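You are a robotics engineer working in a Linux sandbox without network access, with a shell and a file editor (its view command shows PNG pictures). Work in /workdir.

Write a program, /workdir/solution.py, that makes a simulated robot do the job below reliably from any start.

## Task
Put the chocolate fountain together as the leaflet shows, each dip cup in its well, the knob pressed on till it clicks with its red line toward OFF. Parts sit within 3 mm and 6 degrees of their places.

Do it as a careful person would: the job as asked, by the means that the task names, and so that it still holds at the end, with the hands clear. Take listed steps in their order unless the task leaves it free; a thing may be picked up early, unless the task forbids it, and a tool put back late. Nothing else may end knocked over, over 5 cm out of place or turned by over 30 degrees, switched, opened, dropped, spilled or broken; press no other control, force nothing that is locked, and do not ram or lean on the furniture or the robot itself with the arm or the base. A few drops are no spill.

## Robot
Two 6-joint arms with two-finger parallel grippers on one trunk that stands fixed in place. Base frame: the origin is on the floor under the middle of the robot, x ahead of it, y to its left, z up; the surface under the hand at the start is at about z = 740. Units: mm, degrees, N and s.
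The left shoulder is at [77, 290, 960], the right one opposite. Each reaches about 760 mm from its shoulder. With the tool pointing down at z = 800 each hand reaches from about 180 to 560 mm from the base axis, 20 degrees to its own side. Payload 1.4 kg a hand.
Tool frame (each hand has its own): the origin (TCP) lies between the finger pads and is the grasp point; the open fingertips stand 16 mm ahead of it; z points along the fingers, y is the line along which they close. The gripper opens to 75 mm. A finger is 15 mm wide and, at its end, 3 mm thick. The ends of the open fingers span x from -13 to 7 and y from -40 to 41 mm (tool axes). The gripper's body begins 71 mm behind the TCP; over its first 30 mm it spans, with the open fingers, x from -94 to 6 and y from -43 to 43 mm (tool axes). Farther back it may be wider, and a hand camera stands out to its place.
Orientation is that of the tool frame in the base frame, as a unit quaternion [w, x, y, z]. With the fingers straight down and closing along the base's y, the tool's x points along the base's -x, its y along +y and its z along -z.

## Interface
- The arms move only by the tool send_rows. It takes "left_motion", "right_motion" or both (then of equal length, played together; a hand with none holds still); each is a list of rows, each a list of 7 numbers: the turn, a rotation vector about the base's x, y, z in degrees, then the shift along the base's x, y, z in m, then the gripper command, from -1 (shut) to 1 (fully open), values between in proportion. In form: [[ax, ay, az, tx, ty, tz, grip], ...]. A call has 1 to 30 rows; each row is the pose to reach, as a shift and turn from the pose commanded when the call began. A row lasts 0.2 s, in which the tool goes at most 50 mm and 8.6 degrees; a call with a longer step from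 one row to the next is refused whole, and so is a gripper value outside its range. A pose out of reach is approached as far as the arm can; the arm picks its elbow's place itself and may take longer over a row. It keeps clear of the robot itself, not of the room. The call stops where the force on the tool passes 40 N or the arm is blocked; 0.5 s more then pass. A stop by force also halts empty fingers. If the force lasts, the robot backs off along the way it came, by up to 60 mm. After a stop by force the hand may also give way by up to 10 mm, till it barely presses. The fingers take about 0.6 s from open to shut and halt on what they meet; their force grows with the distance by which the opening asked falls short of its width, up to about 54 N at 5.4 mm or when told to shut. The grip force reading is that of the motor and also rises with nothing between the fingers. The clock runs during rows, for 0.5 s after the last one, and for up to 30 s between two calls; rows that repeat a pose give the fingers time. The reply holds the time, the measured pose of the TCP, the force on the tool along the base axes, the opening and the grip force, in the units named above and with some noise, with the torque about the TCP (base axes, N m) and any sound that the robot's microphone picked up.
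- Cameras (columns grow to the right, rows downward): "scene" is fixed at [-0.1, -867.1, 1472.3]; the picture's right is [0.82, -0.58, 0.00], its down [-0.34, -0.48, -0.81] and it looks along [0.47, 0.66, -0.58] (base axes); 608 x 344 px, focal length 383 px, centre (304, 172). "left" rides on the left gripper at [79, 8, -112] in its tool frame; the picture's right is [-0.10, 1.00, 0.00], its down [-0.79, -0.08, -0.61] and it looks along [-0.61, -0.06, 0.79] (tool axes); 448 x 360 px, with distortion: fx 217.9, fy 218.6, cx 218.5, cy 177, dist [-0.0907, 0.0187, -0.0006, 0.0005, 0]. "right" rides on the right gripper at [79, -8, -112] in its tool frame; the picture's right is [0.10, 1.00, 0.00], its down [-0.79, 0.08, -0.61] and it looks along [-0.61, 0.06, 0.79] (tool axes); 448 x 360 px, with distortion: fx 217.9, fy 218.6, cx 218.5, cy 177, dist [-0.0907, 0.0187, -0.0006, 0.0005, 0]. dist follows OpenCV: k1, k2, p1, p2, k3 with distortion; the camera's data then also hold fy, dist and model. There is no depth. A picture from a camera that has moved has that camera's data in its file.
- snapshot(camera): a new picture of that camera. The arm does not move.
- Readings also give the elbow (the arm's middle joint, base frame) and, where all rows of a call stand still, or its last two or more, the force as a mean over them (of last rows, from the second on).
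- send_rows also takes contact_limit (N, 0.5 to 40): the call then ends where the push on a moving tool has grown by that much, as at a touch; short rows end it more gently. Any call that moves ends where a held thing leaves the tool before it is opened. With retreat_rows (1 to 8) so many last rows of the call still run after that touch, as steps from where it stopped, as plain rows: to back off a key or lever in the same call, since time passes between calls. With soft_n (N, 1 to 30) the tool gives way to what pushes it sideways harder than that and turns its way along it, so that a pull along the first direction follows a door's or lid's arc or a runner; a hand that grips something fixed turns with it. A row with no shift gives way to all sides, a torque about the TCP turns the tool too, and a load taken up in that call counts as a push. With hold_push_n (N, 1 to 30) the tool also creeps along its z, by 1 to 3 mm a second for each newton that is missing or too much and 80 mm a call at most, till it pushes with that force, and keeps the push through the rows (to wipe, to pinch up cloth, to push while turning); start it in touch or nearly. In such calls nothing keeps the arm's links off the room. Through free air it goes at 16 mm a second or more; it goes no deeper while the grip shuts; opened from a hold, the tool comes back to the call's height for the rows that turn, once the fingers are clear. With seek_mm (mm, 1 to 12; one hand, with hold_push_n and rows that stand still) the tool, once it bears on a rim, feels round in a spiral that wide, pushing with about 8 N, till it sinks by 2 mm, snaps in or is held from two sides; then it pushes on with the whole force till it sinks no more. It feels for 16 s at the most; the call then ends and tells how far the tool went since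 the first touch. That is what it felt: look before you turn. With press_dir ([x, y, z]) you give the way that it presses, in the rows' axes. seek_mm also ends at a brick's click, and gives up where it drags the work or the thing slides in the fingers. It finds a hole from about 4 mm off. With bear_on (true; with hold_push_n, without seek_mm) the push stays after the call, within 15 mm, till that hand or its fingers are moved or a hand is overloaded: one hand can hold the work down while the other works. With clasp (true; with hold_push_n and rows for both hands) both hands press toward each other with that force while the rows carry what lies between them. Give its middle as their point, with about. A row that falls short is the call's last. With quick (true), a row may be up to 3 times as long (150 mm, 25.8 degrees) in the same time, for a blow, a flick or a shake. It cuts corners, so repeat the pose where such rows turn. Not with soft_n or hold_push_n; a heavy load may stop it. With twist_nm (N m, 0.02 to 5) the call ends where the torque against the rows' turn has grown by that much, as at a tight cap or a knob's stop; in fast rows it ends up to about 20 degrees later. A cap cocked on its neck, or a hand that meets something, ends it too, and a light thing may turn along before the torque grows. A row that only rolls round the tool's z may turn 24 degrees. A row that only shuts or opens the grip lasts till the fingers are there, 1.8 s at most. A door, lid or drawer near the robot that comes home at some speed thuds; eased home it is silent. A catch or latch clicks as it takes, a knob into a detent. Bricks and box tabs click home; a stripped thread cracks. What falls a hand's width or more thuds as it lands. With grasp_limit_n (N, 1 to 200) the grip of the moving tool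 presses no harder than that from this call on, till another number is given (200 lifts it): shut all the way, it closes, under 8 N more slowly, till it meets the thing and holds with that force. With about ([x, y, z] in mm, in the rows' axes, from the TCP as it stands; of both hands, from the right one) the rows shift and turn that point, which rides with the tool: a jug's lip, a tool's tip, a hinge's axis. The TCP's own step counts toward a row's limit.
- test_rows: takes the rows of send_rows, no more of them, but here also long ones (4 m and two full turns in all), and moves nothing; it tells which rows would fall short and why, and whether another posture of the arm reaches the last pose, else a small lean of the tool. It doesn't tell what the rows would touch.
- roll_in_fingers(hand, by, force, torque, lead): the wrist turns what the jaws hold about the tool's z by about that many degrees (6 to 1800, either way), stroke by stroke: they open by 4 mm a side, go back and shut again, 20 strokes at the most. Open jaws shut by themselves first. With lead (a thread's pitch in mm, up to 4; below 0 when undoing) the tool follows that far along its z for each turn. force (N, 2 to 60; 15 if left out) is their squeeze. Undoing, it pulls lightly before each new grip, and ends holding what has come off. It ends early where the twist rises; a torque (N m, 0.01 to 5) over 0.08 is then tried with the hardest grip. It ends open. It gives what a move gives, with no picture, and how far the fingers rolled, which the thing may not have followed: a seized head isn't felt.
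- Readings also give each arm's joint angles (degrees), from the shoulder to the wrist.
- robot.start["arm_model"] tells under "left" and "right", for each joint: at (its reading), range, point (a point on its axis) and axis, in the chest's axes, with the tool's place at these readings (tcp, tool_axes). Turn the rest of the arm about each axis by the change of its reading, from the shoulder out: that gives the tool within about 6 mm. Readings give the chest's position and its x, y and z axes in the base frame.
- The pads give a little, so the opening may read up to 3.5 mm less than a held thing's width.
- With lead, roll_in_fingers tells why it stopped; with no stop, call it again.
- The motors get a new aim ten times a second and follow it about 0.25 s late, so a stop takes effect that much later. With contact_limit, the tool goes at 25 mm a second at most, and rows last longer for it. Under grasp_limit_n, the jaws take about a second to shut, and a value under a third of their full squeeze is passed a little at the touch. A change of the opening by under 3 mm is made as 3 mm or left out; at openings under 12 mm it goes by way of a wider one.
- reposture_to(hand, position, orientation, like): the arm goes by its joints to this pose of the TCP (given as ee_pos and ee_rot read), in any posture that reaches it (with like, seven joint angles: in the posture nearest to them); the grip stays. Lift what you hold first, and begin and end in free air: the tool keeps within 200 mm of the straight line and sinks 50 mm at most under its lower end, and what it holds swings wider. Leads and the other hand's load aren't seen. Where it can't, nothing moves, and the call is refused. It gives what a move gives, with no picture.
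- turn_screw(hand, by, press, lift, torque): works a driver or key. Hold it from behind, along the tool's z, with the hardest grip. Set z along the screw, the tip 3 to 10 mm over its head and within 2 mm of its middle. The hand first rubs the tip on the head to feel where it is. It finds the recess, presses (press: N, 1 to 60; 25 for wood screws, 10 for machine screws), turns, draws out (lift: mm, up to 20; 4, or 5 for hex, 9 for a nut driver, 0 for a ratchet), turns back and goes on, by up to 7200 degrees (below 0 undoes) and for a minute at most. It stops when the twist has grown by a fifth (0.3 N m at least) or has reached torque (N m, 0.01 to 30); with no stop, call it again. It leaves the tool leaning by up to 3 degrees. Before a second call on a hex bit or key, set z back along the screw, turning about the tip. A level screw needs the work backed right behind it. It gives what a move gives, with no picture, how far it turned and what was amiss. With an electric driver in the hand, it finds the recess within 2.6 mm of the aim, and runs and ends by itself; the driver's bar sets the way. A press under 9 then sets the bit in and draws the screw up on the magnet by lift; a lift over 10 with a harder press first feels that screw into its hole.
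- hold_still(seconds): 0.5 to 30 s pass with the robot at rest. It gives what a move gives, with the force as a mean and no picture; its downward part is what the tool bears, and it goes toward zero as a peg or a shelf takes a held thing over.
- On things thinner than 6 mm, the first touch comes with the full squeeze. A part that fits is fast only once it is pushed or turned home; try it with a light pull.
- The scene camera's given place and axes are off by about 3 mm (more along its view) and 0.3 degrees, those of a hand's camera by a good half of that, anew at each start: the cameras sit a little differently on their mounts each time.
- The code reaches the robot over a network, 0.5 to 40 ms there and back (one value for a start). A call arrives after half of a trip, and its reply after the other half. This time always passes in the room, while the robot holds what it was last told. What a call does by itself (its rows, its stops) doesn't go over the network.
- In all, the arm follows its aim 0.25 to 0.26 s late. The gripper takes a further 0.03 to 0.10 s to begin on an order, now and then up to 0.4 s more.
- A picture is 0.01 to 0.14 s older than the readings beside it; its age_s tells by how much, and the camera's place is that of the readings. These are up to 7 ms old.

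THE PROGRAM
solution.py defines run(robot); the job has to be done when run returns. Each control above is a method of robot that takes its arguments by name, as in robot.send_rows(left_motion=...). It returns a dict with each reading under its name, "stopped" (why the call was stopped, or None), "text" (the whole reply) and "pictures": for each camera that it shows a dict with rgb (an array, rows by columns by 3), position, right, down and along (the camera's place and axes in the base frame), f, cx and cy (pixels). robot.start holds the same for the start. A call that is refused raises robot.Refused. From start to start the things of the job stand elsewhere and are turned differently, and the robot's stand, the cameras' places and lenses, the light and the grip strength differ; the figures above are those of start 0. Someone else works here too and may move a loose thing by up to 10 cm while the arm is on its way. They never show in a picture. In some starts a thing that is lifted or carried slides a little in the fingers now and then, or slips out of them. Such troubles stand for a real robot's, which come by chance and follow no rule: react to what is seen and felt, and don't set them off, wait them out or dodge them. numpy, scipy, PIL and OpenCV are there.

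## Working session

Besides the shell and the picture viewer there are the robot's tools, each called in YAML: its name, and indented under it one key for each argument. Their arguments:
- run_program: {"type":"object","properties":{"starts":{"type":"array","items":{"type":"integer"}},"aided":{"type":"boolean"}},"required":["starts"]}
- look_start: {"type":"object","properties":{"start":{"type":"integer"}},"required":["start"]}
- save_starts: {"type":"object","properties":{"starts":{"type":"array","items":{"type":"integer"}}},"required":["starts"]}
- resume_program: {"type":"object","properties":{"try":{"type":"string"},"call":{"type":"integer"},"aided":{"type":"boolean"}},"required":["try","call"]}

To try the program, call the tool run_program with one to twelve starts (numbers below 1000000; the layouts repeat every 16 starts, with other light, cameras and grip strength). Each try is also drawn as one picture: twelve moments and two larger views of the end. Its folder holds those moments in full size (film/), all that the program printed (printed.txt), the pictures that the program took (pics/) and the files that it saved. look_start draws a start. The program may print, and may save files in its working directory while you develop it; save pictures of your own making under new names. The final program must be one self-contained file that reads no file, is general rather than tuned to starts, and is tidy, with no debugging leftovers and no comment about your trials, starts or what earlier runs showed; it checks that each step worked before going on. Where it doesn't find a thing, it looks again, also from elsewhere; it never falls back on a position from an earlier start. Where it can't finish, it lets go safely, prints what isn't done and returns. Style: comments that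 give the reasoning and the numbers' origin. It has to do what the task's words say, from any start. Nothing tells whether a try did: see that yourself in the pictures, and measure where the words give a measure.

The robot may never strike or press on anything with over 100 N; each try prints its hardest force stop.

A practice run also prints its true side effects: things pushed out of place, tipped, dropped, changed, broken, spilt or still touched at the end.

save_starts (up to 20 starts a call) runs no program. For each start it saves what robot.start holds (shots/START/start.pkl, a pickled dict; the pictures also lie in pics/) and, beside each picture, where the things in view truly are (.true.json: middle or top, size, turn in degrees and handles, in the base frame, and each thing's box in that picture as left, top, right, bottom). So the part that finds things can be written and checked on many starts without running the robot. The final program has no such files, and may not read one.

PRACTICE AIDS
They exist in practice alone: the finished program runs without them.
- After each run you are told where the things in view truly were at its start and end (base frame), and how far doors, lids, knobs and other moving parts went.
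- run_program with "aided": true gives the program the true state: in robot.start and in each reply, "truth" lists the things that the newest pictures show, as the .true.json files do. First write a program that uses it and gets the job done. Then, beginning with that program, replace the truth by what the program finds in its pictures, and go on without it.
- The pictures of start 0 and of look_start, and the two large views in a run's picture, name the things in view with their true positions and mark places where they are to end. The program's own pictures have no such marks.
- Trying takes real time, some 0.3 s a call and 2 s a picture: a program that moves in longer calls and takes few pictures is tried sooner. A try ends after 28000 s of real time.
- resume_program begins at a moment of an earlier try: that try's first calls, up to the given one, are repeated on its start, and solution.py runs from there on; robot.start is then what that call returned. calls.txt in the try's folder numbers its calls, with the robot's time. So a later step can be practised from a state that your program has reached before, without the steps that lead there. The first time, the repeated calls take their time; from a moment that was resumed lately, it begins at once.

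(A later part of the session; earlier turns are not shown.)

View /workdir/v/a.png

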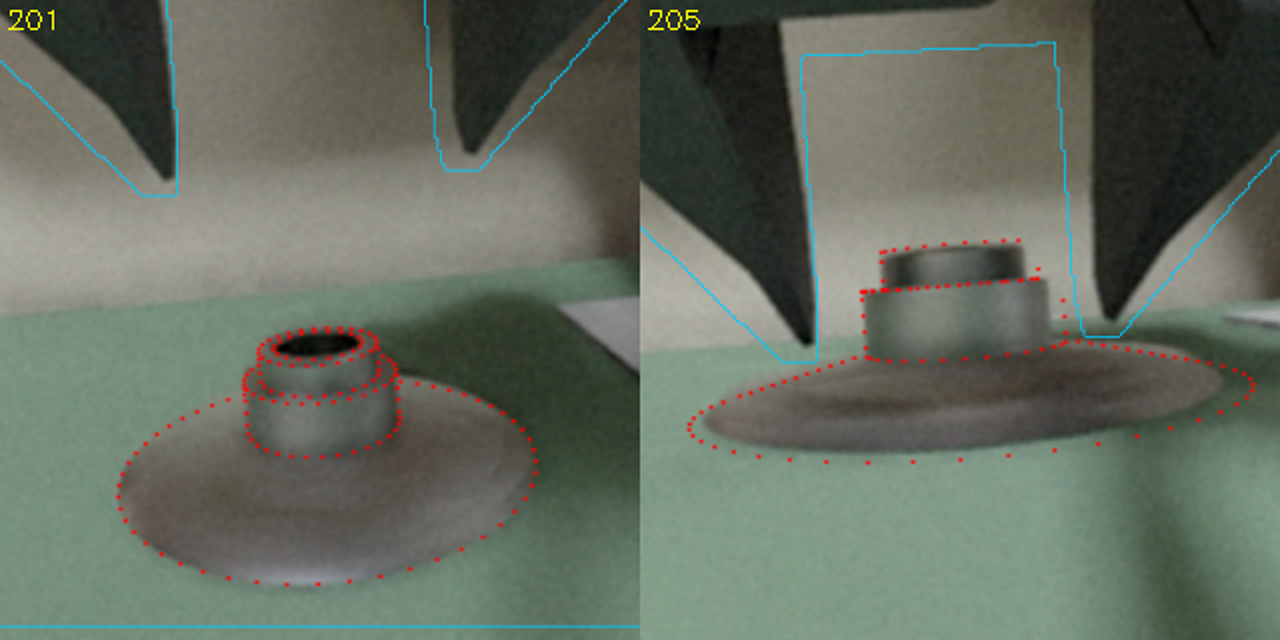

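```bash
cd /workdir; wc -l src/*.py; cat src/s8_job.py
```

```text
   156 src/s1_kin.py
   181 src/s2_shapes.py
   106 src/s3_picture.py
   308 src/s4_world.py
   214 src/s5_find.py
   217 src/s6_plan.py
   149 src/s7_arm.py
   550 src/s8_job.py
  1881 total


# --------------------------------------------------------------------- job

TOWER = ("basin", "long sleeve", "large tier", "short sleeve", "medium tier", "short sleeve", "small tier")
STEPS = ("knob", *WELLS, *TOWER, "auger", "crown")  # the leaflet's order
# Looking poses of the left hand (the right one mirrors them): distance and heading from the
# arm's foot, height and tilt. Together they cover all of the table that is in reach.
SURVEY = ((270, -50, 1020, 5), (270, -5, 1020, 5), (270, 40, 1020, 5),
          (440, 30, 1050, 25), (440, -5, 1050, 25), (440, -40, 1050, 25))
VIEW_CHANGES = ((0, 0, 0, 0), (40, 15, -20, 10), (-20, -10, 30, 5))
REST = (280, 35, 1040, 15)
# By about so much (mm, degrees) an arm errs anew in a posture far from those seen, and the light base is nudged.
ARM_JUMPS = np.diag([3.0, 3.0, 3.0, 1.0, 1.0, 1.0])
BASE_JUMPS = np.diag([4.0, 4.0, 0.0, 0.0, 0.0, 1.5])[[0, 1, 5]]
NARROW = 6.0  # nearly shut fingers hide the least of the picture

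# Which hand carries a part, its tilt and headings (degrees), and where to if not to the seat.
Move = collections.namedtuple("Move", "side tilt take_heading leave_heading stop_over")


def spiral(count, stretch):
    """Offsets that start at nothing and evenly fill ever more of an ellipse, each far from the one before."""
    return np.array([stretch @ about_z(137.5 * step)[:2, 0] * np.sqrt(step / count) for step in range(count)])


class Job:
    def __init__(self, robot):
        self.arms = Arms(robot, ("base", "holder", "leaflet") + STEPS)
        self.world = self.arms.world
        self.parts = self.world.things[3:]
        self.base = self.world["base"]
        self.table = None  # for each cell of the area, how surely it is bare table
        self.move = None   # the one last planned
        self.view_changes = itertools.cycle(VIEW_CHANGES)

    # ---- looking

    def polar_pose(self, side, radius, heading, height, tilt):
        heading = heading if side == "left" else -heading
        place = self.arms.chains[side].foot * [1, 1, 0] + about_z(heading) @ [radius, 0, height]
        return Pose(place, tool_axes(heading, tilt))

    def held(self, side):
        return next((thing for thing in self.world.known() if thing.carrier == side), None)

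    def way(self, side, goal):
        load = self.held(side)
        balls = hand_balls(round(max(self.arms.gap(side), self.arms.opening[side])))
        if load:
            balls = np.vstack([balls, load_balls(load.kind, self.world.hand(side).inverse() @ self.world.pose(load))])
        legs = Planner(self.world, [load], opposite(side)).route(side, goal, balls)
        if legs is None:
            raise Unable("no way is clear")
        return legs

    def travel(self, side, goal):
        self.arms.follow({side: self.way(side, goal)})

    def rest(self, side):
        pose = self.polar_pose(side, *REST)
        if np.linalg.norm(self.world.hand(side).p - pose.p) > 25:
            self.travel(side, pose)

    def look_around(self):
        """Pictures of the whole table, from those looking poses that are clear; each time from somewhat elsewhere."""
        pictures, planner, change = [], Planner(self.world), next(self.view_changes)
        self.arms.opening = dict.fromkeys(SIDES, NARROW)
        # The hands sweep the same way, so that they never both reach for the middle.
        for views in zip(SURVEY, SURVEY[2::-1] + SURVEY[:2:-1]):
            poses = {side: self.polar_pose(side, *np.add(view, change)) for side, view in zip(SIDES, views)}
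            poses = {side: pose if planner.pose_cost(side, [pose], hand_balls(NARROW)) < 40
                     else self.polar_pose(side, *REST) for side, pose in poses.items()}
            self.arms.follow({side: self.way(side, pose) for side, pose in poses.items()}, stride=45.0)
            pictures += [self.arms.picture(side) for side in SIDES]
        self.arms.follow({side: self.way(side, self.polar_pose(side, *REST)) for side in SIDES}, stride=45.0)
        return pictures

    def survey(self):
        """Find all things. Without the base nothing can be done, and the others that stand tall must be kept clear of."""
        pictures = []
        for _ in VIEW_CHANGES:
            pictures += self.look_around()
            for side in SIDES:
                own = [picture for picture in pictures if picture.side == side]
                self.arms.table_hue[side] = table_hue(self.world, own)
                for picture in own:
                    picture.label(self.arms.table_hue[side])
            find_all(self.world, pictures)
            self.arms.note(self.arms.reply)
            if all(thing.anchor for thing in self.world.things[:3]):
                break
        if self.base.anchor is None:
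            raise Unable("the fountain's base is nowhere to be seen")
        self.take_stock(pictures)

    def take_stock(self, pictures):
        """What follows from the things just found."""
        auger, holder, knob = (self.world[name] for name in ("auger", "holder", "knob"))
        if auger.anchor is None and holder.anchor:
            self.world.put(auger, Pose(IN_HOLDER), [1.5, 1.5, 0, 1, 1, 0], holder)
        for picture in pictures if knob.anchor and knob.carrier is None else ():
            self.read_mark(picture, knob)
        self.table = colour_map(self.world, pictures, "table", 0)

    def look_again(self):
        """Look over the table anew, for what has been moved or dropped."""
        world = self.world
        print("  MISSING", [thing.name for thing in self.parts if thing.anchor is None])  #dbg
        for side in SIDES:
            self.rest(side)
        pictures = self.look_around()
        fit = match_each(world, pictures)
        for thing in world.things[:3]:
            if thing.anchor is None or fit.length(thing) > 50 and fit.share(thing) < 0.35:
                print("  MOVED", thing.name, fit.share(thing))  #dbg
                find_square_thing(world, pictures, thing)
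                match_each(world, pictures, [thing] if thing.anchor else [], rough=True)
        for part in self.parts:
            if part.anchor and part.name != "auger" and fit.length(part) > 25 and fit.share(part) < 0.25:
                print("  MOVED", part.name, fit.share(part), fit.length(part))  #dbg
                if part.carrier is None:
                    part.anchor = None
        find_round_parts(world, pictures, [part for part in self.parts if part.anchor is None and part.name != "auger"])
        match_each(world, pictures)
        self.take_stock(pictures)
        self.arms.note(self.arms.reply)

    def look(self, sides, part, pictures=None):
        """Refine everything from a picture of each of these hands. Returns how well the part fits."""
        world = self.world
        pictures = pictures or [self.arms.picture(side) for side in sides]
        suspects = [*((side, ARM_JUMPS) for side in sides), (self.base, BASE_JUMPS)]
        if part.carrier in SIDES:  # it may have slid or swung since the last look
            world.loosen(part.slot, 0.5 * world.grip_doubt(part))
            suspects.append((part, 4 * world.grip_doubt(part)))
        fit = world.track(pictures, suspects)
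        debug(self, pictures, fit, part)  #dbg
        for picture in pictures:
            if part.name == "knob":
                self.read_mark(picture, part)
            for other in self.parts:
                if (other.anchor and other.carrier is None and fit.length(other) and fit.share(other) < 0.4
                        and vacant(world, picture, other)):
                    print("  VACANT", other.name, fit.share(other))  #dbg
                    find_round_parts(world, [picture], [other])
        return fit.share(part)

    def look_at_loose(self, side, part):
        """Look at a part on the table, which may have been pushed a little since it was seen."""
        picture, expected = self.arms.picture(side), self.world.pose(part).p
        if part.name != "auger":
            places = AREA.reshape(-1, 3)
            found = sightings(self.world, picture, part.kind, places[np.linalg.norm(places - expected, axis=1) < 35])
            print("  sightings", [(place - expected, round(score, 2)) for place, score in found])  #dbg
            if found and np.linalg.norm(found[0][0] - expected) > 5:
                self.world.put(part, Pose(found[0][0], self.world.pose(part).R), 3 * ON_TABLE)
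            self.world.loosen(part.slot, ON_TABLE)
        self.look([side], part, [picture])

    def read_mark(self, picture, knob):
        """Refine the direction of the knob's red line, in the knob's frame, if the picture shows its top."""
        reading = red_line(picture, self.world.camera(picture), self.world.pose(knob))
        if reading:
            angle, doubt = reading
            print("  mark %.1f +- %.1f" % reading, "to base %.1f" % wrap(bearing(self.world.pose(knob).R @ about_z(angle)[:, 0]) - bearing(self.world.pose(self.base).R[:, 1])))  #dbg
            if knob.mark is not None and abs(wrap(angle - knob.mark[0])) < 3 * np.hypot(doubt, knob.mark[1]):
                share = knob.mark[1]**2 / (knob.mark[1]**2 + doubt**2)
                angle, doubt = knob.mark[0] + share * wrap(angle - knob.mark[0]), doubt * np.sqrt(share)
            knob.mark = angle, doubt

    # ---- seats

    def seat(self, part):
        """The part's place in the base's frame."""
        if part.name == "knob":
            return np.array([SHAFT_X, 0.0, 26.5])
        if part.name in WELLS:
            return np.array([*WELLS[part.name], 12.0])
        if part.name == "auger":
            return np.array([HOUSING_X, 0.0, HOUSING_TOP - SPIGOT])
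        below = [other for other in self.parts[:self.parts.index(part)] if other.name in TOWER]
        return np.array([HOUSING_X, 0.0, HOUSING_TOP - SPIGOT + sum(other.kind.height - SPIGOT for other in below)])

    def depth(self, part):
        """How far the part goes down from its first touch to its seat."""
        return {"knob": 11.0, "auger": 210.0, "crown": 22.0}.get(part.name, 14.0 if part.name in WELLS else SPIGOT)

    def lift(self, part):
        """How far the part has to go straight up to be clear of where it stands."""
        return 70.0 if part.name == "auger" else 25.0

    def needed_turn(self, part):
        """Degrees by which the part has to be turned; None if it is the same all round."""
        if part.name != "knob" or part.mark is None:
            return None
        line = self.world.pose(part).R @ about_z(part.mark[0])[:, 0]
        return bearing(self.world.pose(self.base).R[:, 1]) - bearing(line)  # OFF lies along the base's y

    # ---- choosing

    def plan(self, part):
        """How to bring the part to its seat, or first to a place on the table from where that goes better."""
        kind, auger = part.kind, part.name == "auger"
        planner = Planner(self.world, [part, self.world["holder"]] if auger else [part])
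        here = Site(kind, self.world.pose(part).p, taking_gap(kind), self.lift(part))
        seat = Site(kind, self.world.pose(self.base).to_world(self.seat(part)), leaving_gap(kind), self.depth(part) + 15)
        take, leave = planner.grasp_costs(here), planner.grasp_costs(seat)
        needed = self.needed_turn(part)
        steps = np.arange(len(HEADINGS))
        allowed = np.zeros(len(steps)) if needed is None else HOPELESS * (steps != round(needed / 10) % len(steps))

        def offer(site, costs, totals, further):
            step = (pair_costs(take, costs) + totals).argmin()
            side, angles = best_pair(take, costs, step)
            if needed is not None and site is seat:
                angles[2] = angles[1] + needed
            cost, *angles = planner.polish((here, site), side, angles, rigid=needed is not None)
            return cost + totals[step] + further, Move(side, *angles, None if site is seat else site.place)

        offers = [offer(seat, leave, allowed, 0.0)]
        print("  direct", round(offers[0][0], 1), "take", take.min((1, 2)), "leave", leave.min((1, 2)))  #dbg
        detour = 20.0
        if offers[0][0] > min(BARRED, take.min() + leave.min() + detour) and not auger:
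            for place in self.free_places(part, here.place, seat.place):
                site = here._replace(place=place)
                over = planner.grasp_costs(site)
                second = pair_costs(over, leave)
                offers.append(offer(site, over, [(second + np.roll(allowed, -step)).min() for step in steps], detour))
        cost, move = min(offers, key=lambda offer: offer[0])
        print("  plan", round(cost, 1), move.side, np.array(move[1:4]), move.stop_over)  #dbg
        if cost > BARRED:
            raise Unable("no grasp is in reach and clear of other things")
        return move

    def replan(self, part, move, put_down):
        """The same for a part that is in the hand already, as it now lies between the fingers."""
        side, world, auger = part.carrier, self.world, part.name == "auger"
        planner, gap = Planner(world, [part, world["holder"]] if auger else [part]), leaving_gap(part.kind)
        seat = Site(part.kind, world.pose(self.base).to_world(self.seat(part)), gap, self.depth(part) + 15)
        moves = [move._replace(leave_heading=heading, stop_over=None) for heading in range(0, 360, 5)]
        offers = [] if put_down else [(planner.site_cost(seat, side, self.over_seat(part, move, 0)), move) for move in moves]
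        if min(offers, default=[BARRED], key=lambda offer: offer[0])[0] > BARRED / 4:
            places = [world.pose(world["holder"]).to_world(IN_HOLDER)] if auger else self.free_places(part, seat.place, seat.place)
            offers += [(planner.site_cost(Site(part.kind, place, gap, self.lift(part)), side,
                                          self.hand_for(part, side, place, move.leave_heading)) + 100, move._replace(stop_over=place))
                       for place in places for move in moves[::2]]
        cost, move = min(offers, default=(HOPELESS, None), key=lambda offer: offer[0])
        print("  replan", round(cost, 1), move)  #dbg
        if cost > BARRED:
            raise Unable("it can't be put anywhere as it is held")
        return move

    def free_places(self, part, here, seat):
        """A few places of bare table, well apart, that make for a short way."""
        bare = cv2.distanceTransform((self.table > 0.5).astype(np.uint8), cv2.DIST_L2, 5) * CELL
        places = AREA[::5, ::5][bare[::5, ::5] > part.kind.radius + 12]
        room = np.min([solid.distance(pose.to_local(places + 5 * UP)) for solid, pose in self.world.solids([part])], axis=0)
        reaches = np.array([np.linalg.norm((places - chain.foot)[:, :2], axis=1) for chain in self.arms.chains.values()])
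        costs = (np.linalg.norm(places - here, axis=1) + np.linalg.norm(places - seat, axis=1)) / 10
< truncated lines 271-273 >
...costs[room < part.kind.radius + 15] = np.inf
        chosen = []
        while len(chosen) < 8 and costs.min(initial=np.inf) < np.inf:
            chosen.append(places[costs.argmin()])
            costs[np.linalg.norm(places - chosen[-1], axis=1) < 55] = np.inf
        return chosen

    # ---- handling

    def gripping(self, part, side):
        """Whether the jaws stand at the part's width. The pads give by up to 3.5 mm."""
        return -5.5 < self.arms.gap(side) - part.kind.width < 3.0

    def take(self, part, move):
        arms, world, side = self.arms, self.world, move.side

        def grasp():
            middle = world.pose(part).to_world(part.kind.grip_height * UP)
            return grasp_pose(part.kind, middle - part.kind.grip_height * UP, move.take_heading, move.tilt)

        planned, needed = grasp(), self.needed_turn(part)
        arms.opening[side] = taking_gap(part.kind)
        self.travel(side, hover_pose(planned))
        self.look_at_loose(side, part)
        if part.anchor is None or np.linalg.norm(grasp().p - planned.p) > 12:
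            raise Unable("it is not where it was seen")
        if part.name == "knob" and (needed is None or abs(wrap(self.needed_turn(part) - needed)) > 8):
            raise Unable("its red line was not seen, or not rightly")
        arms.settle(side, grasp(), GRIP_POINT, 2.0)
        self.look([side], part)
        if part.anchor is None:
            self.draw_back(side)
            raise Unable("it has gone from between the fingers")
        if np.linalg.norm(world.hand(side).p - grasp().p) > 2.0:
            arms.settle(side, grasp(), GRIP_POINT, 1.5)
        arms.fingers(side, 0.0, grasp_limit_n=10 if part.name in WELLS else 200)  # a cup cracks at 25 N
        print("  gap", arms.gap(side), arms.reply[side + "_gripper_force"])  #dbg
        if not self.gripping(part, side):
            arms.fingers(side, taking_gap(part.kind))
            self.draw_back(side)
            part.anchor = None
            raise Unable("the fingers did not close on it")
        local = world.hand(side).inverse() @ world.pose(part)
        print("  local", local.to_world(part.kind.grip_height * UP) - GRIP_POINT, local.R[:, 2])  #dbg
        local.p[1] -= local.to_world(part.kind.grip_height * UP)[1]  # the jaws centre it
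        world.put(part, local, np.zeros(6), side)
        world.loosen(part.slot, 1.5 * world.grip_doubt(part))
        part.mark = part.mark and (part.mark[0], np.hypot(part.mark[1], 1.0))  # the jaws may have turned it a little
        arms.line(side, world.hand(side).shifted(self.lift(part) * UP))
        self.look([side], part)

    def hand_for(self, part, side, place, heading):
        """The hand's pose that has the held part upright at the place."""
        hand = self.world.hand(side)
        local = hand.inverse() @ self.world.pose(part)
        up = hand.R @ local.R[:, 2]
        axes = turn(unit(np.cross(up, UP)) * np.degrees(np.arccos(np.clip(up[2], -1, 1)))) @ hand.R
        axes = about_z(heading + 90 - bearing(axes[:, 1])) @ axes
        return Pose(place - axes @ local.p, axes)

    def watch(self, part, move, unlike):
        """Bring the free hand to where it sees the held part's foot, along another line than `unlike`.

        One camera tells a part's distance only by its size. Returns the new line of sight, or None.
        """
        side, world, target = opposite(move.side), self.world, self.world.pose(part).p
        self.arms.opening[side] = NARROW
        way_down = [world.joints_for(move.side, self.over_seat(part, move, height))
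                    for height in np.linspace(0, self.depth(part) + 15, 4)]
        planner = Planner(world, (), move.side, way_down)
        offers = []
        for cost, pose in planner.viewpoints(side, target, hand_balls(NARROW)):
            eye = (pose @ world.mounts[side]).p
            sight = unit(target - eye)
            if not world.hidden(target[None] - 30 * sight, eye, world.solids([part]))[0]:
                offers.append((cost + 20 * (unit(sight[:2]) @ unit(unlike[:2]))**2 + 20 * abs(sight[2] + 0.6), pose, sight))
        for cost, pose, sight in sorted(offers, key=lambda offer: offer[0])[:10]:
            try:
                print("  watch", round(cost), pose.p, sight, unlike)  #dbg
                self.travel(side, pose)
                return sight
            except Unable:
                continue
        return None

    def off_seat(self, part):
        """How far the part's foot is from its seat."""
        return self.world.pose(part).p - self.world.pose(self.base).to_world(self.seat(part))

    def over_seat(self, part, move, height, aside=(0.0, 0.0)):
        """The hand's pose that has the held part so high over its seat."""
        needed, world = self.needed_turn(part), self.world
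        heading = move.leave_heading if needed is None else bearing(world.hand(move.side).R[:, 1]) - 90 + needed
        return self.hand_for(part, move.side, world.pose(self.base).to_world(self.seat(part)) + [*aside, height], heading)

    def line_up(self, part, move, eyes):
        """Hold the part just over its first touch."""
        height = self.depth(part) + 4
        for _ in range(3):
            self.arms.line(move.side, self.over_seat(part, move, height))
            self.look(eyes, part)
            if np.linalg.norm(self.off_seat(part) - height * UP) < 2.5:
                break

    def feel_in(self, part, move, asides):
        """Dip the held part at each of these offsets from its seat, till it goes in. Returns whether it did.

        The arm is so soft that a part which lands on a rim bears on it with a few newtons
        only. The readings tell that, as the hand stays high.
        """
        arms, side, depth = self.arms, move.side, self.depth(part)
        for aside in asides:
            arms.line(side, self.over_seat(part, move, depth + 3, aside))
            a = self.off_seat(part)  #dbg
            arms.line(side, self.over_seat(part, move, depth - 8, aside), 5.0, free=False)
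            print("  dip", aside, a, self.off_seat(part), arms.reply[side + "_force"])  #dbg
            if self.off_seat(part)[2] < depth - 3:
                return True
        return False

    def lower(self, part, move, eyes):
        """Take a part that has entered its seat all the way down. Returns whether it got there."""
        self.arms.line(move.side, self.over_seat(part, move, -2, self.off_seat(part)[:2] / 2), 5.0, free=False)
        self.look(eyes, part)
        print("  down", self.off_seat(part), self.arms.reply[move.side + "_force"])  #dbg
        return self.off_seat(part)[2] < 4.5

    def sink_auger(self, auger, move, eyes):
        """Lower the auger through the tower, in steps so short that it bears lightly on what it meets.

        Its foot may catch on the ledge at each joint. It is then lifted off that and tried a little aside.
        """
        arms, side, asides = self.arms, move.side, iter(spiral(24, 4.0 * np.eye(2)))
        aside = next(asides)
        for step in itertools.count():
            height = max(self.off_seat(auger)[2] - 13, -4)
            arms.line(side, self.over_seat(auger, move, height, aside), 8.0, free=False)
            reached = self.off_seat(auger)[2]
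            print("  sink", round(height, 1), aside, self.off_seat(auger), round(self.world.pose(auger).lean(), 1), arms.reply[side + "_force"])  #dbg
            if reached < 3.5:
                return True
            if reached > height + 7:
                aside = next(asides, None)
                if aside is None:
                    return False
                arms.line(side, self.over_seat(auger, move, reached + 5, aside))
            if step % 2:
                self.look(eyes, auger)

    def press_knob(self, knob, move):
        """Press ever harder till it clicks. Such fits take up to 25 N; some of the push is lost to the joints' friction."""
        arms, world, side = self.arms, self.world, move.side
        q, point = world.q[side], world.hand(side).to_local(world.pose(knob).p)
        for force in (8, 14, 20, 26, 32):
            if not arms.clicked:
                arms.press(side, q, point, force)
                print("  press", force, self.off_seat(knob), arms.reply[side + "_force"])  #dbg
        arms.press(side, world.q[side], point, 0.0)
        self.look([side], knob)
        if not arms.clicked:
            raise Unable("it did not click")

    def let_go(self, part, side):
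        """Open, draw back, and return a picture of the part."""
        self.arms.fingers(side, leaving_gap(part.kind))
        self.draw_back(side)
        return self.arms.picture(side)

    def draw_back(self, side):
        """Take the open fingers off a part: back and up, as far as that is in reach."""
        hand = self.world.hand(side)
        goals = hover_pose(hand), hand.shifted(-60 * hand.R[:, 2]), hand.shifted(-35 * hand.R[:, 2])
        self.arms.line(side, max(goals, key=lambda goal: min(self.arms.chains[side].margin(self.world.joints_for(side, goal)), 0)))

    def check_seat(self, part, pictures):
        """Let the part's estimate go free, and see whether it stays in the seat. If not, it counts as loose again."""
        world, seated = self.world, part.anchor
        world.match(pictures, [thing for thing in world.known() if thing is not part])
        share = world.refit(pictures, part, [seated], [2, 2, 2, 3, 3, 0])
        if share < 0.6:
            share = world.refit(pictures, part, [seated.shifted(lift * UP) for lift in (0, 4, 8, 12)], [3, 3, 2, 8, 8, 0])
        print("  check", round(share, 2), self.off_seat(part), round(world.local(part).lean(), 1))  #dbg
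        if share < 0.3:
            part.anchor = part.carrier = None
        elif np.linalg.norm(self.off_seat(part)) > 4 or world.local(part).lean() > 6:
            world.put(part, world.pose(part), [1.5, 1.5, 1.5, 3, 3, 0])
        else:
            world.put(part, seated, [0.6, 0.6, 0.4, 0.4, 0.4, 0], self.base)
        if part.carrier is None:
            raise Unable("it did not stay in its seat")

    def put_on(self, part, move):
        world, side, self.arms.clicked = self.world, move.side, False
        self.travel(side, self.over_seat(part, move, self.depth(part) + 15))
        eyes, sight = [side], world.hand(side).R[:, 2] - world.hand(side).R[:, 0]
        self.look(eyes, part)
        # The other hand helps to look where the play is smallest, and wherever a try has failed.
        views = {"knob": 1, "auger": 2}.get(part.name, 0)
        # The aim goes round in a spiral, in case the estimate is off. That is drawn out along the camera's
        # line of sight, where the estimate is worst, and finest for the knob, whose bore has the least play.
        dips = 8 if part.name == "knob" else 2
        stretch = about_z(bearing(sight))[:2, :2] * [5.0, 2.2]
        for count, asides in enumerate(spiral(10 * dips, stretch).reshape(-1, dips, 2)):
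            for _ in range(views if count == 0 else count == 1 and views == 0):
                sight = self.watch(part, move, sight)
                if sight is None:
                    break
                eyes = SIDES
                world.loosen(part.slot, 2 * world.grip_doubt(part))
                self.look(eyes, part)
            self.line_up(part, move, eyes)
            if self.feel_in(part, move, asides) and (part.name == "auger" or self.lower(part, move, eyes) or self.arms.clicked):
                break
        else:
            raise Unable("it would not go into its seat")
        if part.name == "knob":
            self.press_knob(part, move)
        if part.name == "auger":
            self.sink_auger(part, move, eyes)
        world.put(part, Pose(self.seat(part), about_z(bearing((world.pose(self.base).inverse() @ world.pose(part)).R[:, 0]))),
                  np.zeros(6), self.base)
        picture = self.let_go(part, side)
        self.check_seat(part, [picture])
        self.look([side], part, [picture])

    def set_down(self, part, move):
        arms, world, side = self.arms, self.world, move.side
        self.travel(side, self.hand_for(part, side, move.stop_over + self.lift(part) * UP, move.leave_heading))
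        self.look([side], part)
        for height in (self.lift(part) - 12, -2):
            arms.line(side, self.hand_for(part, side, move.stop_over + height * UP, move.leave_heading), 5.0, free=False)
        pose = world.pose(part)
        if part.name == "auger":
            world.put(part, Pose(IN_HOLDER), [1.5, 1.5, 0, 1, 1, 0], world["holder"])
        else:
            world.put(part, Pose([*pose.p[:2], TABLE_Z], about_z(bearing(pose.R[:, 0]))), 1.5 * ON_TABLE)
        self.look([side], part, [self.let_go(part, side)])

    def fit(self, part):
        """Bring the part to its seat. After two failures it starts afresh: it puts the part down and looks again."""
        failures, reason = 0, "it did not get to its seat"
        for _ in range(12):
            print(part.name, self.arms.reply["clock"])  #dbg
            try:
                if part.carrier in SIDES:
                    self.move = self.replan(part, self.move, put_down=failures >= 2)
                else:
                    if part.anchor is None or failures >= 2:
                        failures = 0
                        self.look_again()
                    if part.anchor is None:
                        raise Unable("it is nowhere to be seen")
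                    self.move = self.plan(part)
                    self.rest(opposite(self.move.side))
                    self.take(part, self.move)
                (self.put_on if self.move.stop_over is None else self.set_down)(part, self.move)
            except Unable as trouble:
                failures, reason = failures + 1, trouble
                print("  UNABLE", trouble)  #dbg
                if part.carrier in SIDES and not self.gripping(part, part.carrier):
                    dropped(self, part)  #dbg
                    part.anchor = part.carrier = None
            if part.carrier is self.base:
                return
        raise Unable(f"the {part.name}: {reason}")

    def stand_clear(self):
        """Put down what is still held, and take both hands away."""
        for side in SIDES:
            try:
                part = self.held(side)
                if part:
                    self.set_down(part, self.replan(part, self.move, put_down=True))
                self.rest(side)
            except Unable as trouble:
                print(f"The {side} hand could not be taken clear: {trouble}.")


def run(robot):
    job = Job(robot)
    try:
        job.survey()
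        for part in job.parts:
            checkpoint(job, part)  #dbg
            job.fit(part)
    except Unable as trouble:
        print(f"Stopped at {trouble}. Not in place:", ", ".join(part.name for part in job.parts if part.carrier is not job.base))
    job.stand_clear()
```

```bash
cd /workdir; cat src/s7_arm.py; cat dev/e14.py
```

```text
# -------------------------------------------------------------------- arms

class Unable(Exception):
    """A step can't be done as things are; the message says why."""


def opposite(side):
    return SIDES[side == "left"]


def read_pose(reply, side):
    w, x, y, z = reply[f"{side}_ee_rot"]
    return Pose(reply[f"{side}_ee_pos"], Rotation.from_quat([x, y, z, w]).as_matrix())


def camera_pose(data):
    axes = np.array([data["right"], data["down"], data["along"]], float).T
    return Pose(data["position"], Rotation.from_matrix(axes).as_matrix())


class Arms:
    """Moves the hands to true poses, and takes their pictures."""

    # Degrees by which friction leaves each joint behind its command, and over which
    # travel that builds up after a reversal; both fitted to the readings of short moves.
    LAG, SLACK = np.array([0.14, 0.33, 0.22, 0.3, 0.25, 0.14]), 0.2
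    STIFFNESS = np.array([80.0, 80.0, 80.0, 10.0, 10.0, 10.0])  # N m per radian, from the force readings

    def __init__(self, robot, names):
        self.robot, self.reply = robot, robot.start
        chest = np.array(robot.start["chest position"], float)
        self.chains = {side: Chain(chest + [60.0, y, 0.0]) for side, y in zip(SIDES, (300.0, -300.0))}
        self.aim = {side: read_pose(self.reply, side) for side in SIDES}
        mounts = {side: self.aim[side].inverse() @ camera_pose(robot.start["pictures"][side]) for side in SIDES}
        self.world = World(self.chains, mounts, names)
        self.opening = dict.fromkeys(SIDES, 75.0)
        self.lag = {side: np.zeros(6) for side in SIDES}
        self.table_hue = {}
        self.clicked = False
        self.note(robot.start)

    def note(self, reply):
        self.reply = reply
        self.clicked |= any(sound in str(reply.get("heard")) for sound in ("snap", "click"))
        for side in SIDES:
            self.world.q[side] = self.chains[side].solve(read_pose(reply, side))

    def gap(self, side):
        return self.reply[f"{side}_finger_gap"]

    def commands(self, side, legs, stride):
        """Poses to command, one a row, that take the joints along the legs; and where they should end."""
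        chain, q, lag = self.chains[side], self.world.q[side], self.lag[side]
        poses = [self.aim[side]]
        for leg in legs:
            path = np.array([q, *leg])
            steps = [chain.pose(a).twist_to(chain.pose(b)) for a, b in zip(path, path[1:])]
            # Near its full reach the elbow is truly up to 30 degrees from its reading. That gap closes at only
            # 5 degrees a second, and the hand strays by centimetres meanwhile, so it must change more slowly still.
            bends = path[:, 2] - chain.STRAIGHT
            drifts = np.abs(np.diff(np.hypot(bends, 32.0) - bends))
            rows = np.r_[0, np.cumsum([max(np.linalg.norm(step[:3]) / stride, np.linalg.norm(step[3:]) / 6.0, drift / 0.7, 1e-6)
                                       for step, drift in zip(steps, drifts)])]
            # A first short step takes up the slack; the leg eases out so that its corner isn't cut.
            marks = np.linspace(0, rows[-1], int(np.ceil(rows[-1])) + 1)
            marks = np.r_[0.15 * marks[1], marks[1:-1], rows[-1] - 0.25 * marks[1], rows[-1]]
            for mark in marks:
                target = np.array([np.interp(mark, rows, angles) for angles in path.T])
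                lag += (self.LAG * np.sign(target - q) - lag) * (1 - np.exp(-np.abs(target - q) / self.SLACK))
                q, pose = target, chain.pose(target + lag)
                step = poses[-1].twist_to(pose)
                count = int(max(np.linalg.norm(step[:3]) / 48, np.linalg.norm(step[3:]) / 8.3)) + 1
                poses += [poses[-1].twisted(step * (i + 1) / count) for i in range(count)]
        return poses[1:], q

    def send(self, poses, **options):
        """Play rows for one hand or both. Returns whether they ran to their end."""
        count = max(map(len, poses.values()))
        poses = {side: rows + rows[-1:] * (count - len(rows)) for side, rows in poses.items()}
        for first in range(0, count, 30):
            motions = {f"{side}_motion": [[*twist[3:].tolist(), *(twist[:3] / 1000).tolist(), self.opening[side] / 37.5 - 1]
                                          for twist in map(self.aim[side].twist_to, rows[first:first + 30])]
                       for side, rows in poses.items()}
            try:
                self.note(self.robot.send_rows(**motions, **options))
            except self.robot.Refused as refusal:
                raise Unable(f"a move was refused: {refusal}") from refusal
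            if self.reply["stopped"] or any("out of reach" in key for key in self.reply):
                print("STOP", self.reply["stopped"], [k for k in self.reply if "reach" in k])  #dbg
                self.aim.update({side: read_pose(self.reply, side) for side in poses})
                return False
            self.aim.update({side: rows[first:first + 30][-1] for side, rows in poses.items()})
        return True

    def follow(self, legs, stride=35.0, free=True):
        """Take each hand in `legs` along its legs, at `stride` mm a row."""
        plans = {side: self.commands(side, path, stride) for side, path in legs.items() if path}
        if plans and not self.send({side: poses for side, (poses, _) in plans.items()}):
            raise Unable("the arm was stopped on its way")
        for side, (_, q) in plans.items() if free else ():
            # What is left is sag under a load, or an aim that a stop has shifted: aim off by part of it next time.
            miss = self.chains[side].pose(q).twist_to(read_pose(self.reply, side))
            self.aim[side] = self.aim[side].twisted(0.25 * miss)

    def line(self, side, goal, stride=15.0, free=True):
        """Straight to the goal."""
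        start = self.world.hand(side)
        twist = start.twist_to(goal)
        shares = np.linspace(0, 1, int(np.linalg.norm(twist) / 10) + 2)[1:]
        leg = [self.world.joints_for(side, start.twisted(twist * share)) for share in shares]
        if self.chains[side].margin(leg[-1]) < -6:
            raise Unable("a place is out of reach")
        self.follow({side: [leg]}, stride, free)

    def settle(self, side, goal, point, tolerance, stride=15.0):
        """Go to the goal, and correct till the readings put `point` (tool frame) that near its place."""
        for count in range(3):
            self.line(side, goal, stride)
            twist = self.world.hand(side).twist_to(goal)
            miss = self.world.hand(side).to_world(point) - goal.to_world(point)
            if np.linalg.norm(miss * [1, 1, 0.5]) < tolerance and np.linalg.norm(twist[3:]) < 1.0:
                break
        print("  settle", count + 1, miss, twist[3:])  #dbg

    def press(self, side, q, point, force):
        """From joint angles q, command so much beyond that `point` (tool frame) presses straight down."""
        chain = self.chains[side]
        levers = np.array([chain.pose(q + np.degrees(1e-4) * joint).to_world(point)[2] for joint in np.eye(6)])
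        levers = (levers - chain.pose(q).to_world(point)[2]) / 1e-4 / 1000
        twist = self.aim[side].twist_to(chain.pose(q - np.degrees(force * levers / self.STIFFNESS)))
        count = int(max(np.linalg.norm(twist[:3]) / 10, np.linalg.norm(twist[3:]) / 2)) + 1
        return self.send({side: [self.aim[side].twisted(twist * min(1, (i + 1) / count)) for i in range(count + 1)]})

    def fingers(self, side, opening, **options):
        self.opening[side] = float(opening)
        self.send({side: [self.aim[side]]}, **options)

    def picture(self, side):
        data = self.robot.snapshot(camera=side)["pictures"][side]
        mount = self.world.mounts[side]
        self.world.q[side] = self.chains[side].solve(camera_pose(data) @ mount.inverse())
        picture = Picture(data, side, self.world.q[side], self.gap(side), mount)
        other = opposite(side)
        picture.blank_hand(self.world.hand(other).inverse() @ self.world.camera(picture), self.gap(other))
        if side in self.table_hue:
            picture.label(self.table_hue[side])
        return picture
def raster(job,knob,move,press=8,pitch=.6,half=5.5,begin=-5.,wig=5,yaw0=0):
    w,arms,side=job.world,job.arms,move.side;depth=11
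    r=unit((w.pose(knob).p-arms.chains[side].foot)[:2]);t=np.array([-r[1],r[0]]);rt=lambda:np.r_[job.off_seat(knob)[:2]@r,job.off_seat(knob)[:2]@t,job.off_seat(knob)[2],job.needed_turn(knob)%360-360*(job.needed_turn(knob)%360>180)]
    P0=job.over_seat(knob,move,0);C=Pose(w.pose(job.base).to_world(job.seat(knob)));L=C.inverse()@P0
    def at(i,h=depth-press):
        a=(begin+pitch*i/8)*r+half*t*(abs(i%16-8)/4-1);return C.twisted(np.r_[a,h,0,0,yaw0+wig*np.sin(i*np.pi/3)])@L
    arms.line(side,at(0,depth+4));arms.line(side,at(0),5.,free=False);print('   start',rt(),arms.reply[side+'_force'])
    for k in range(14):
        if job.off_seat(knob)[2]<depth-3:return k
        Q=[w.joints_for(side,at(i)) for i in range(8*k,8*k+9)];w.q[side]=Q[0];arms.follow({side:[Q[1:]]},1.4,False)
        print('   s',k,rt(),arms.reply[side+'_force'])
    return -1
def _run(robot):
    job=Job(robot);job.survey();w,arms=job.world,job.arms;knob=w['knob']
    for _ in range(4):
        try:
            move=job.plan(knob);job.rest(opposite(move.side));job.take(knob,move)
            if move.stop_over is None:break
            job.set_down(knob,move)
        except Unable as e:print('UNABLE',e)
    side=move.side
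    job.travel(side,job.over_seat(knob,move,26));job.look([side],knob)
    job.watch(knob,move,w.hand(side).R[:,2]-w.hand(side).R[:,0]);job.look(SIDES,knob)
    for k,(y,p) in enumerate([(0,8),(3,8),(-3,8),(-6,8),(6,8),(0,11),(3,11),(-3,11),(0,6)]):
        job.line_up(knob,move,SIDES)
        res=raster(job,knob,move,press=p,yaw0=y)
        job.look(SIDES,knob);print('RESULT',y,p,':',res)
        if arms.clicked:break
        arms.line(side,w.hand(side).shifted((24-job.off_seat(knob)[2])*UP),8.,free=False);arms.line(side,job.over_seat(knob,move,24));job.look([side],knob)
```

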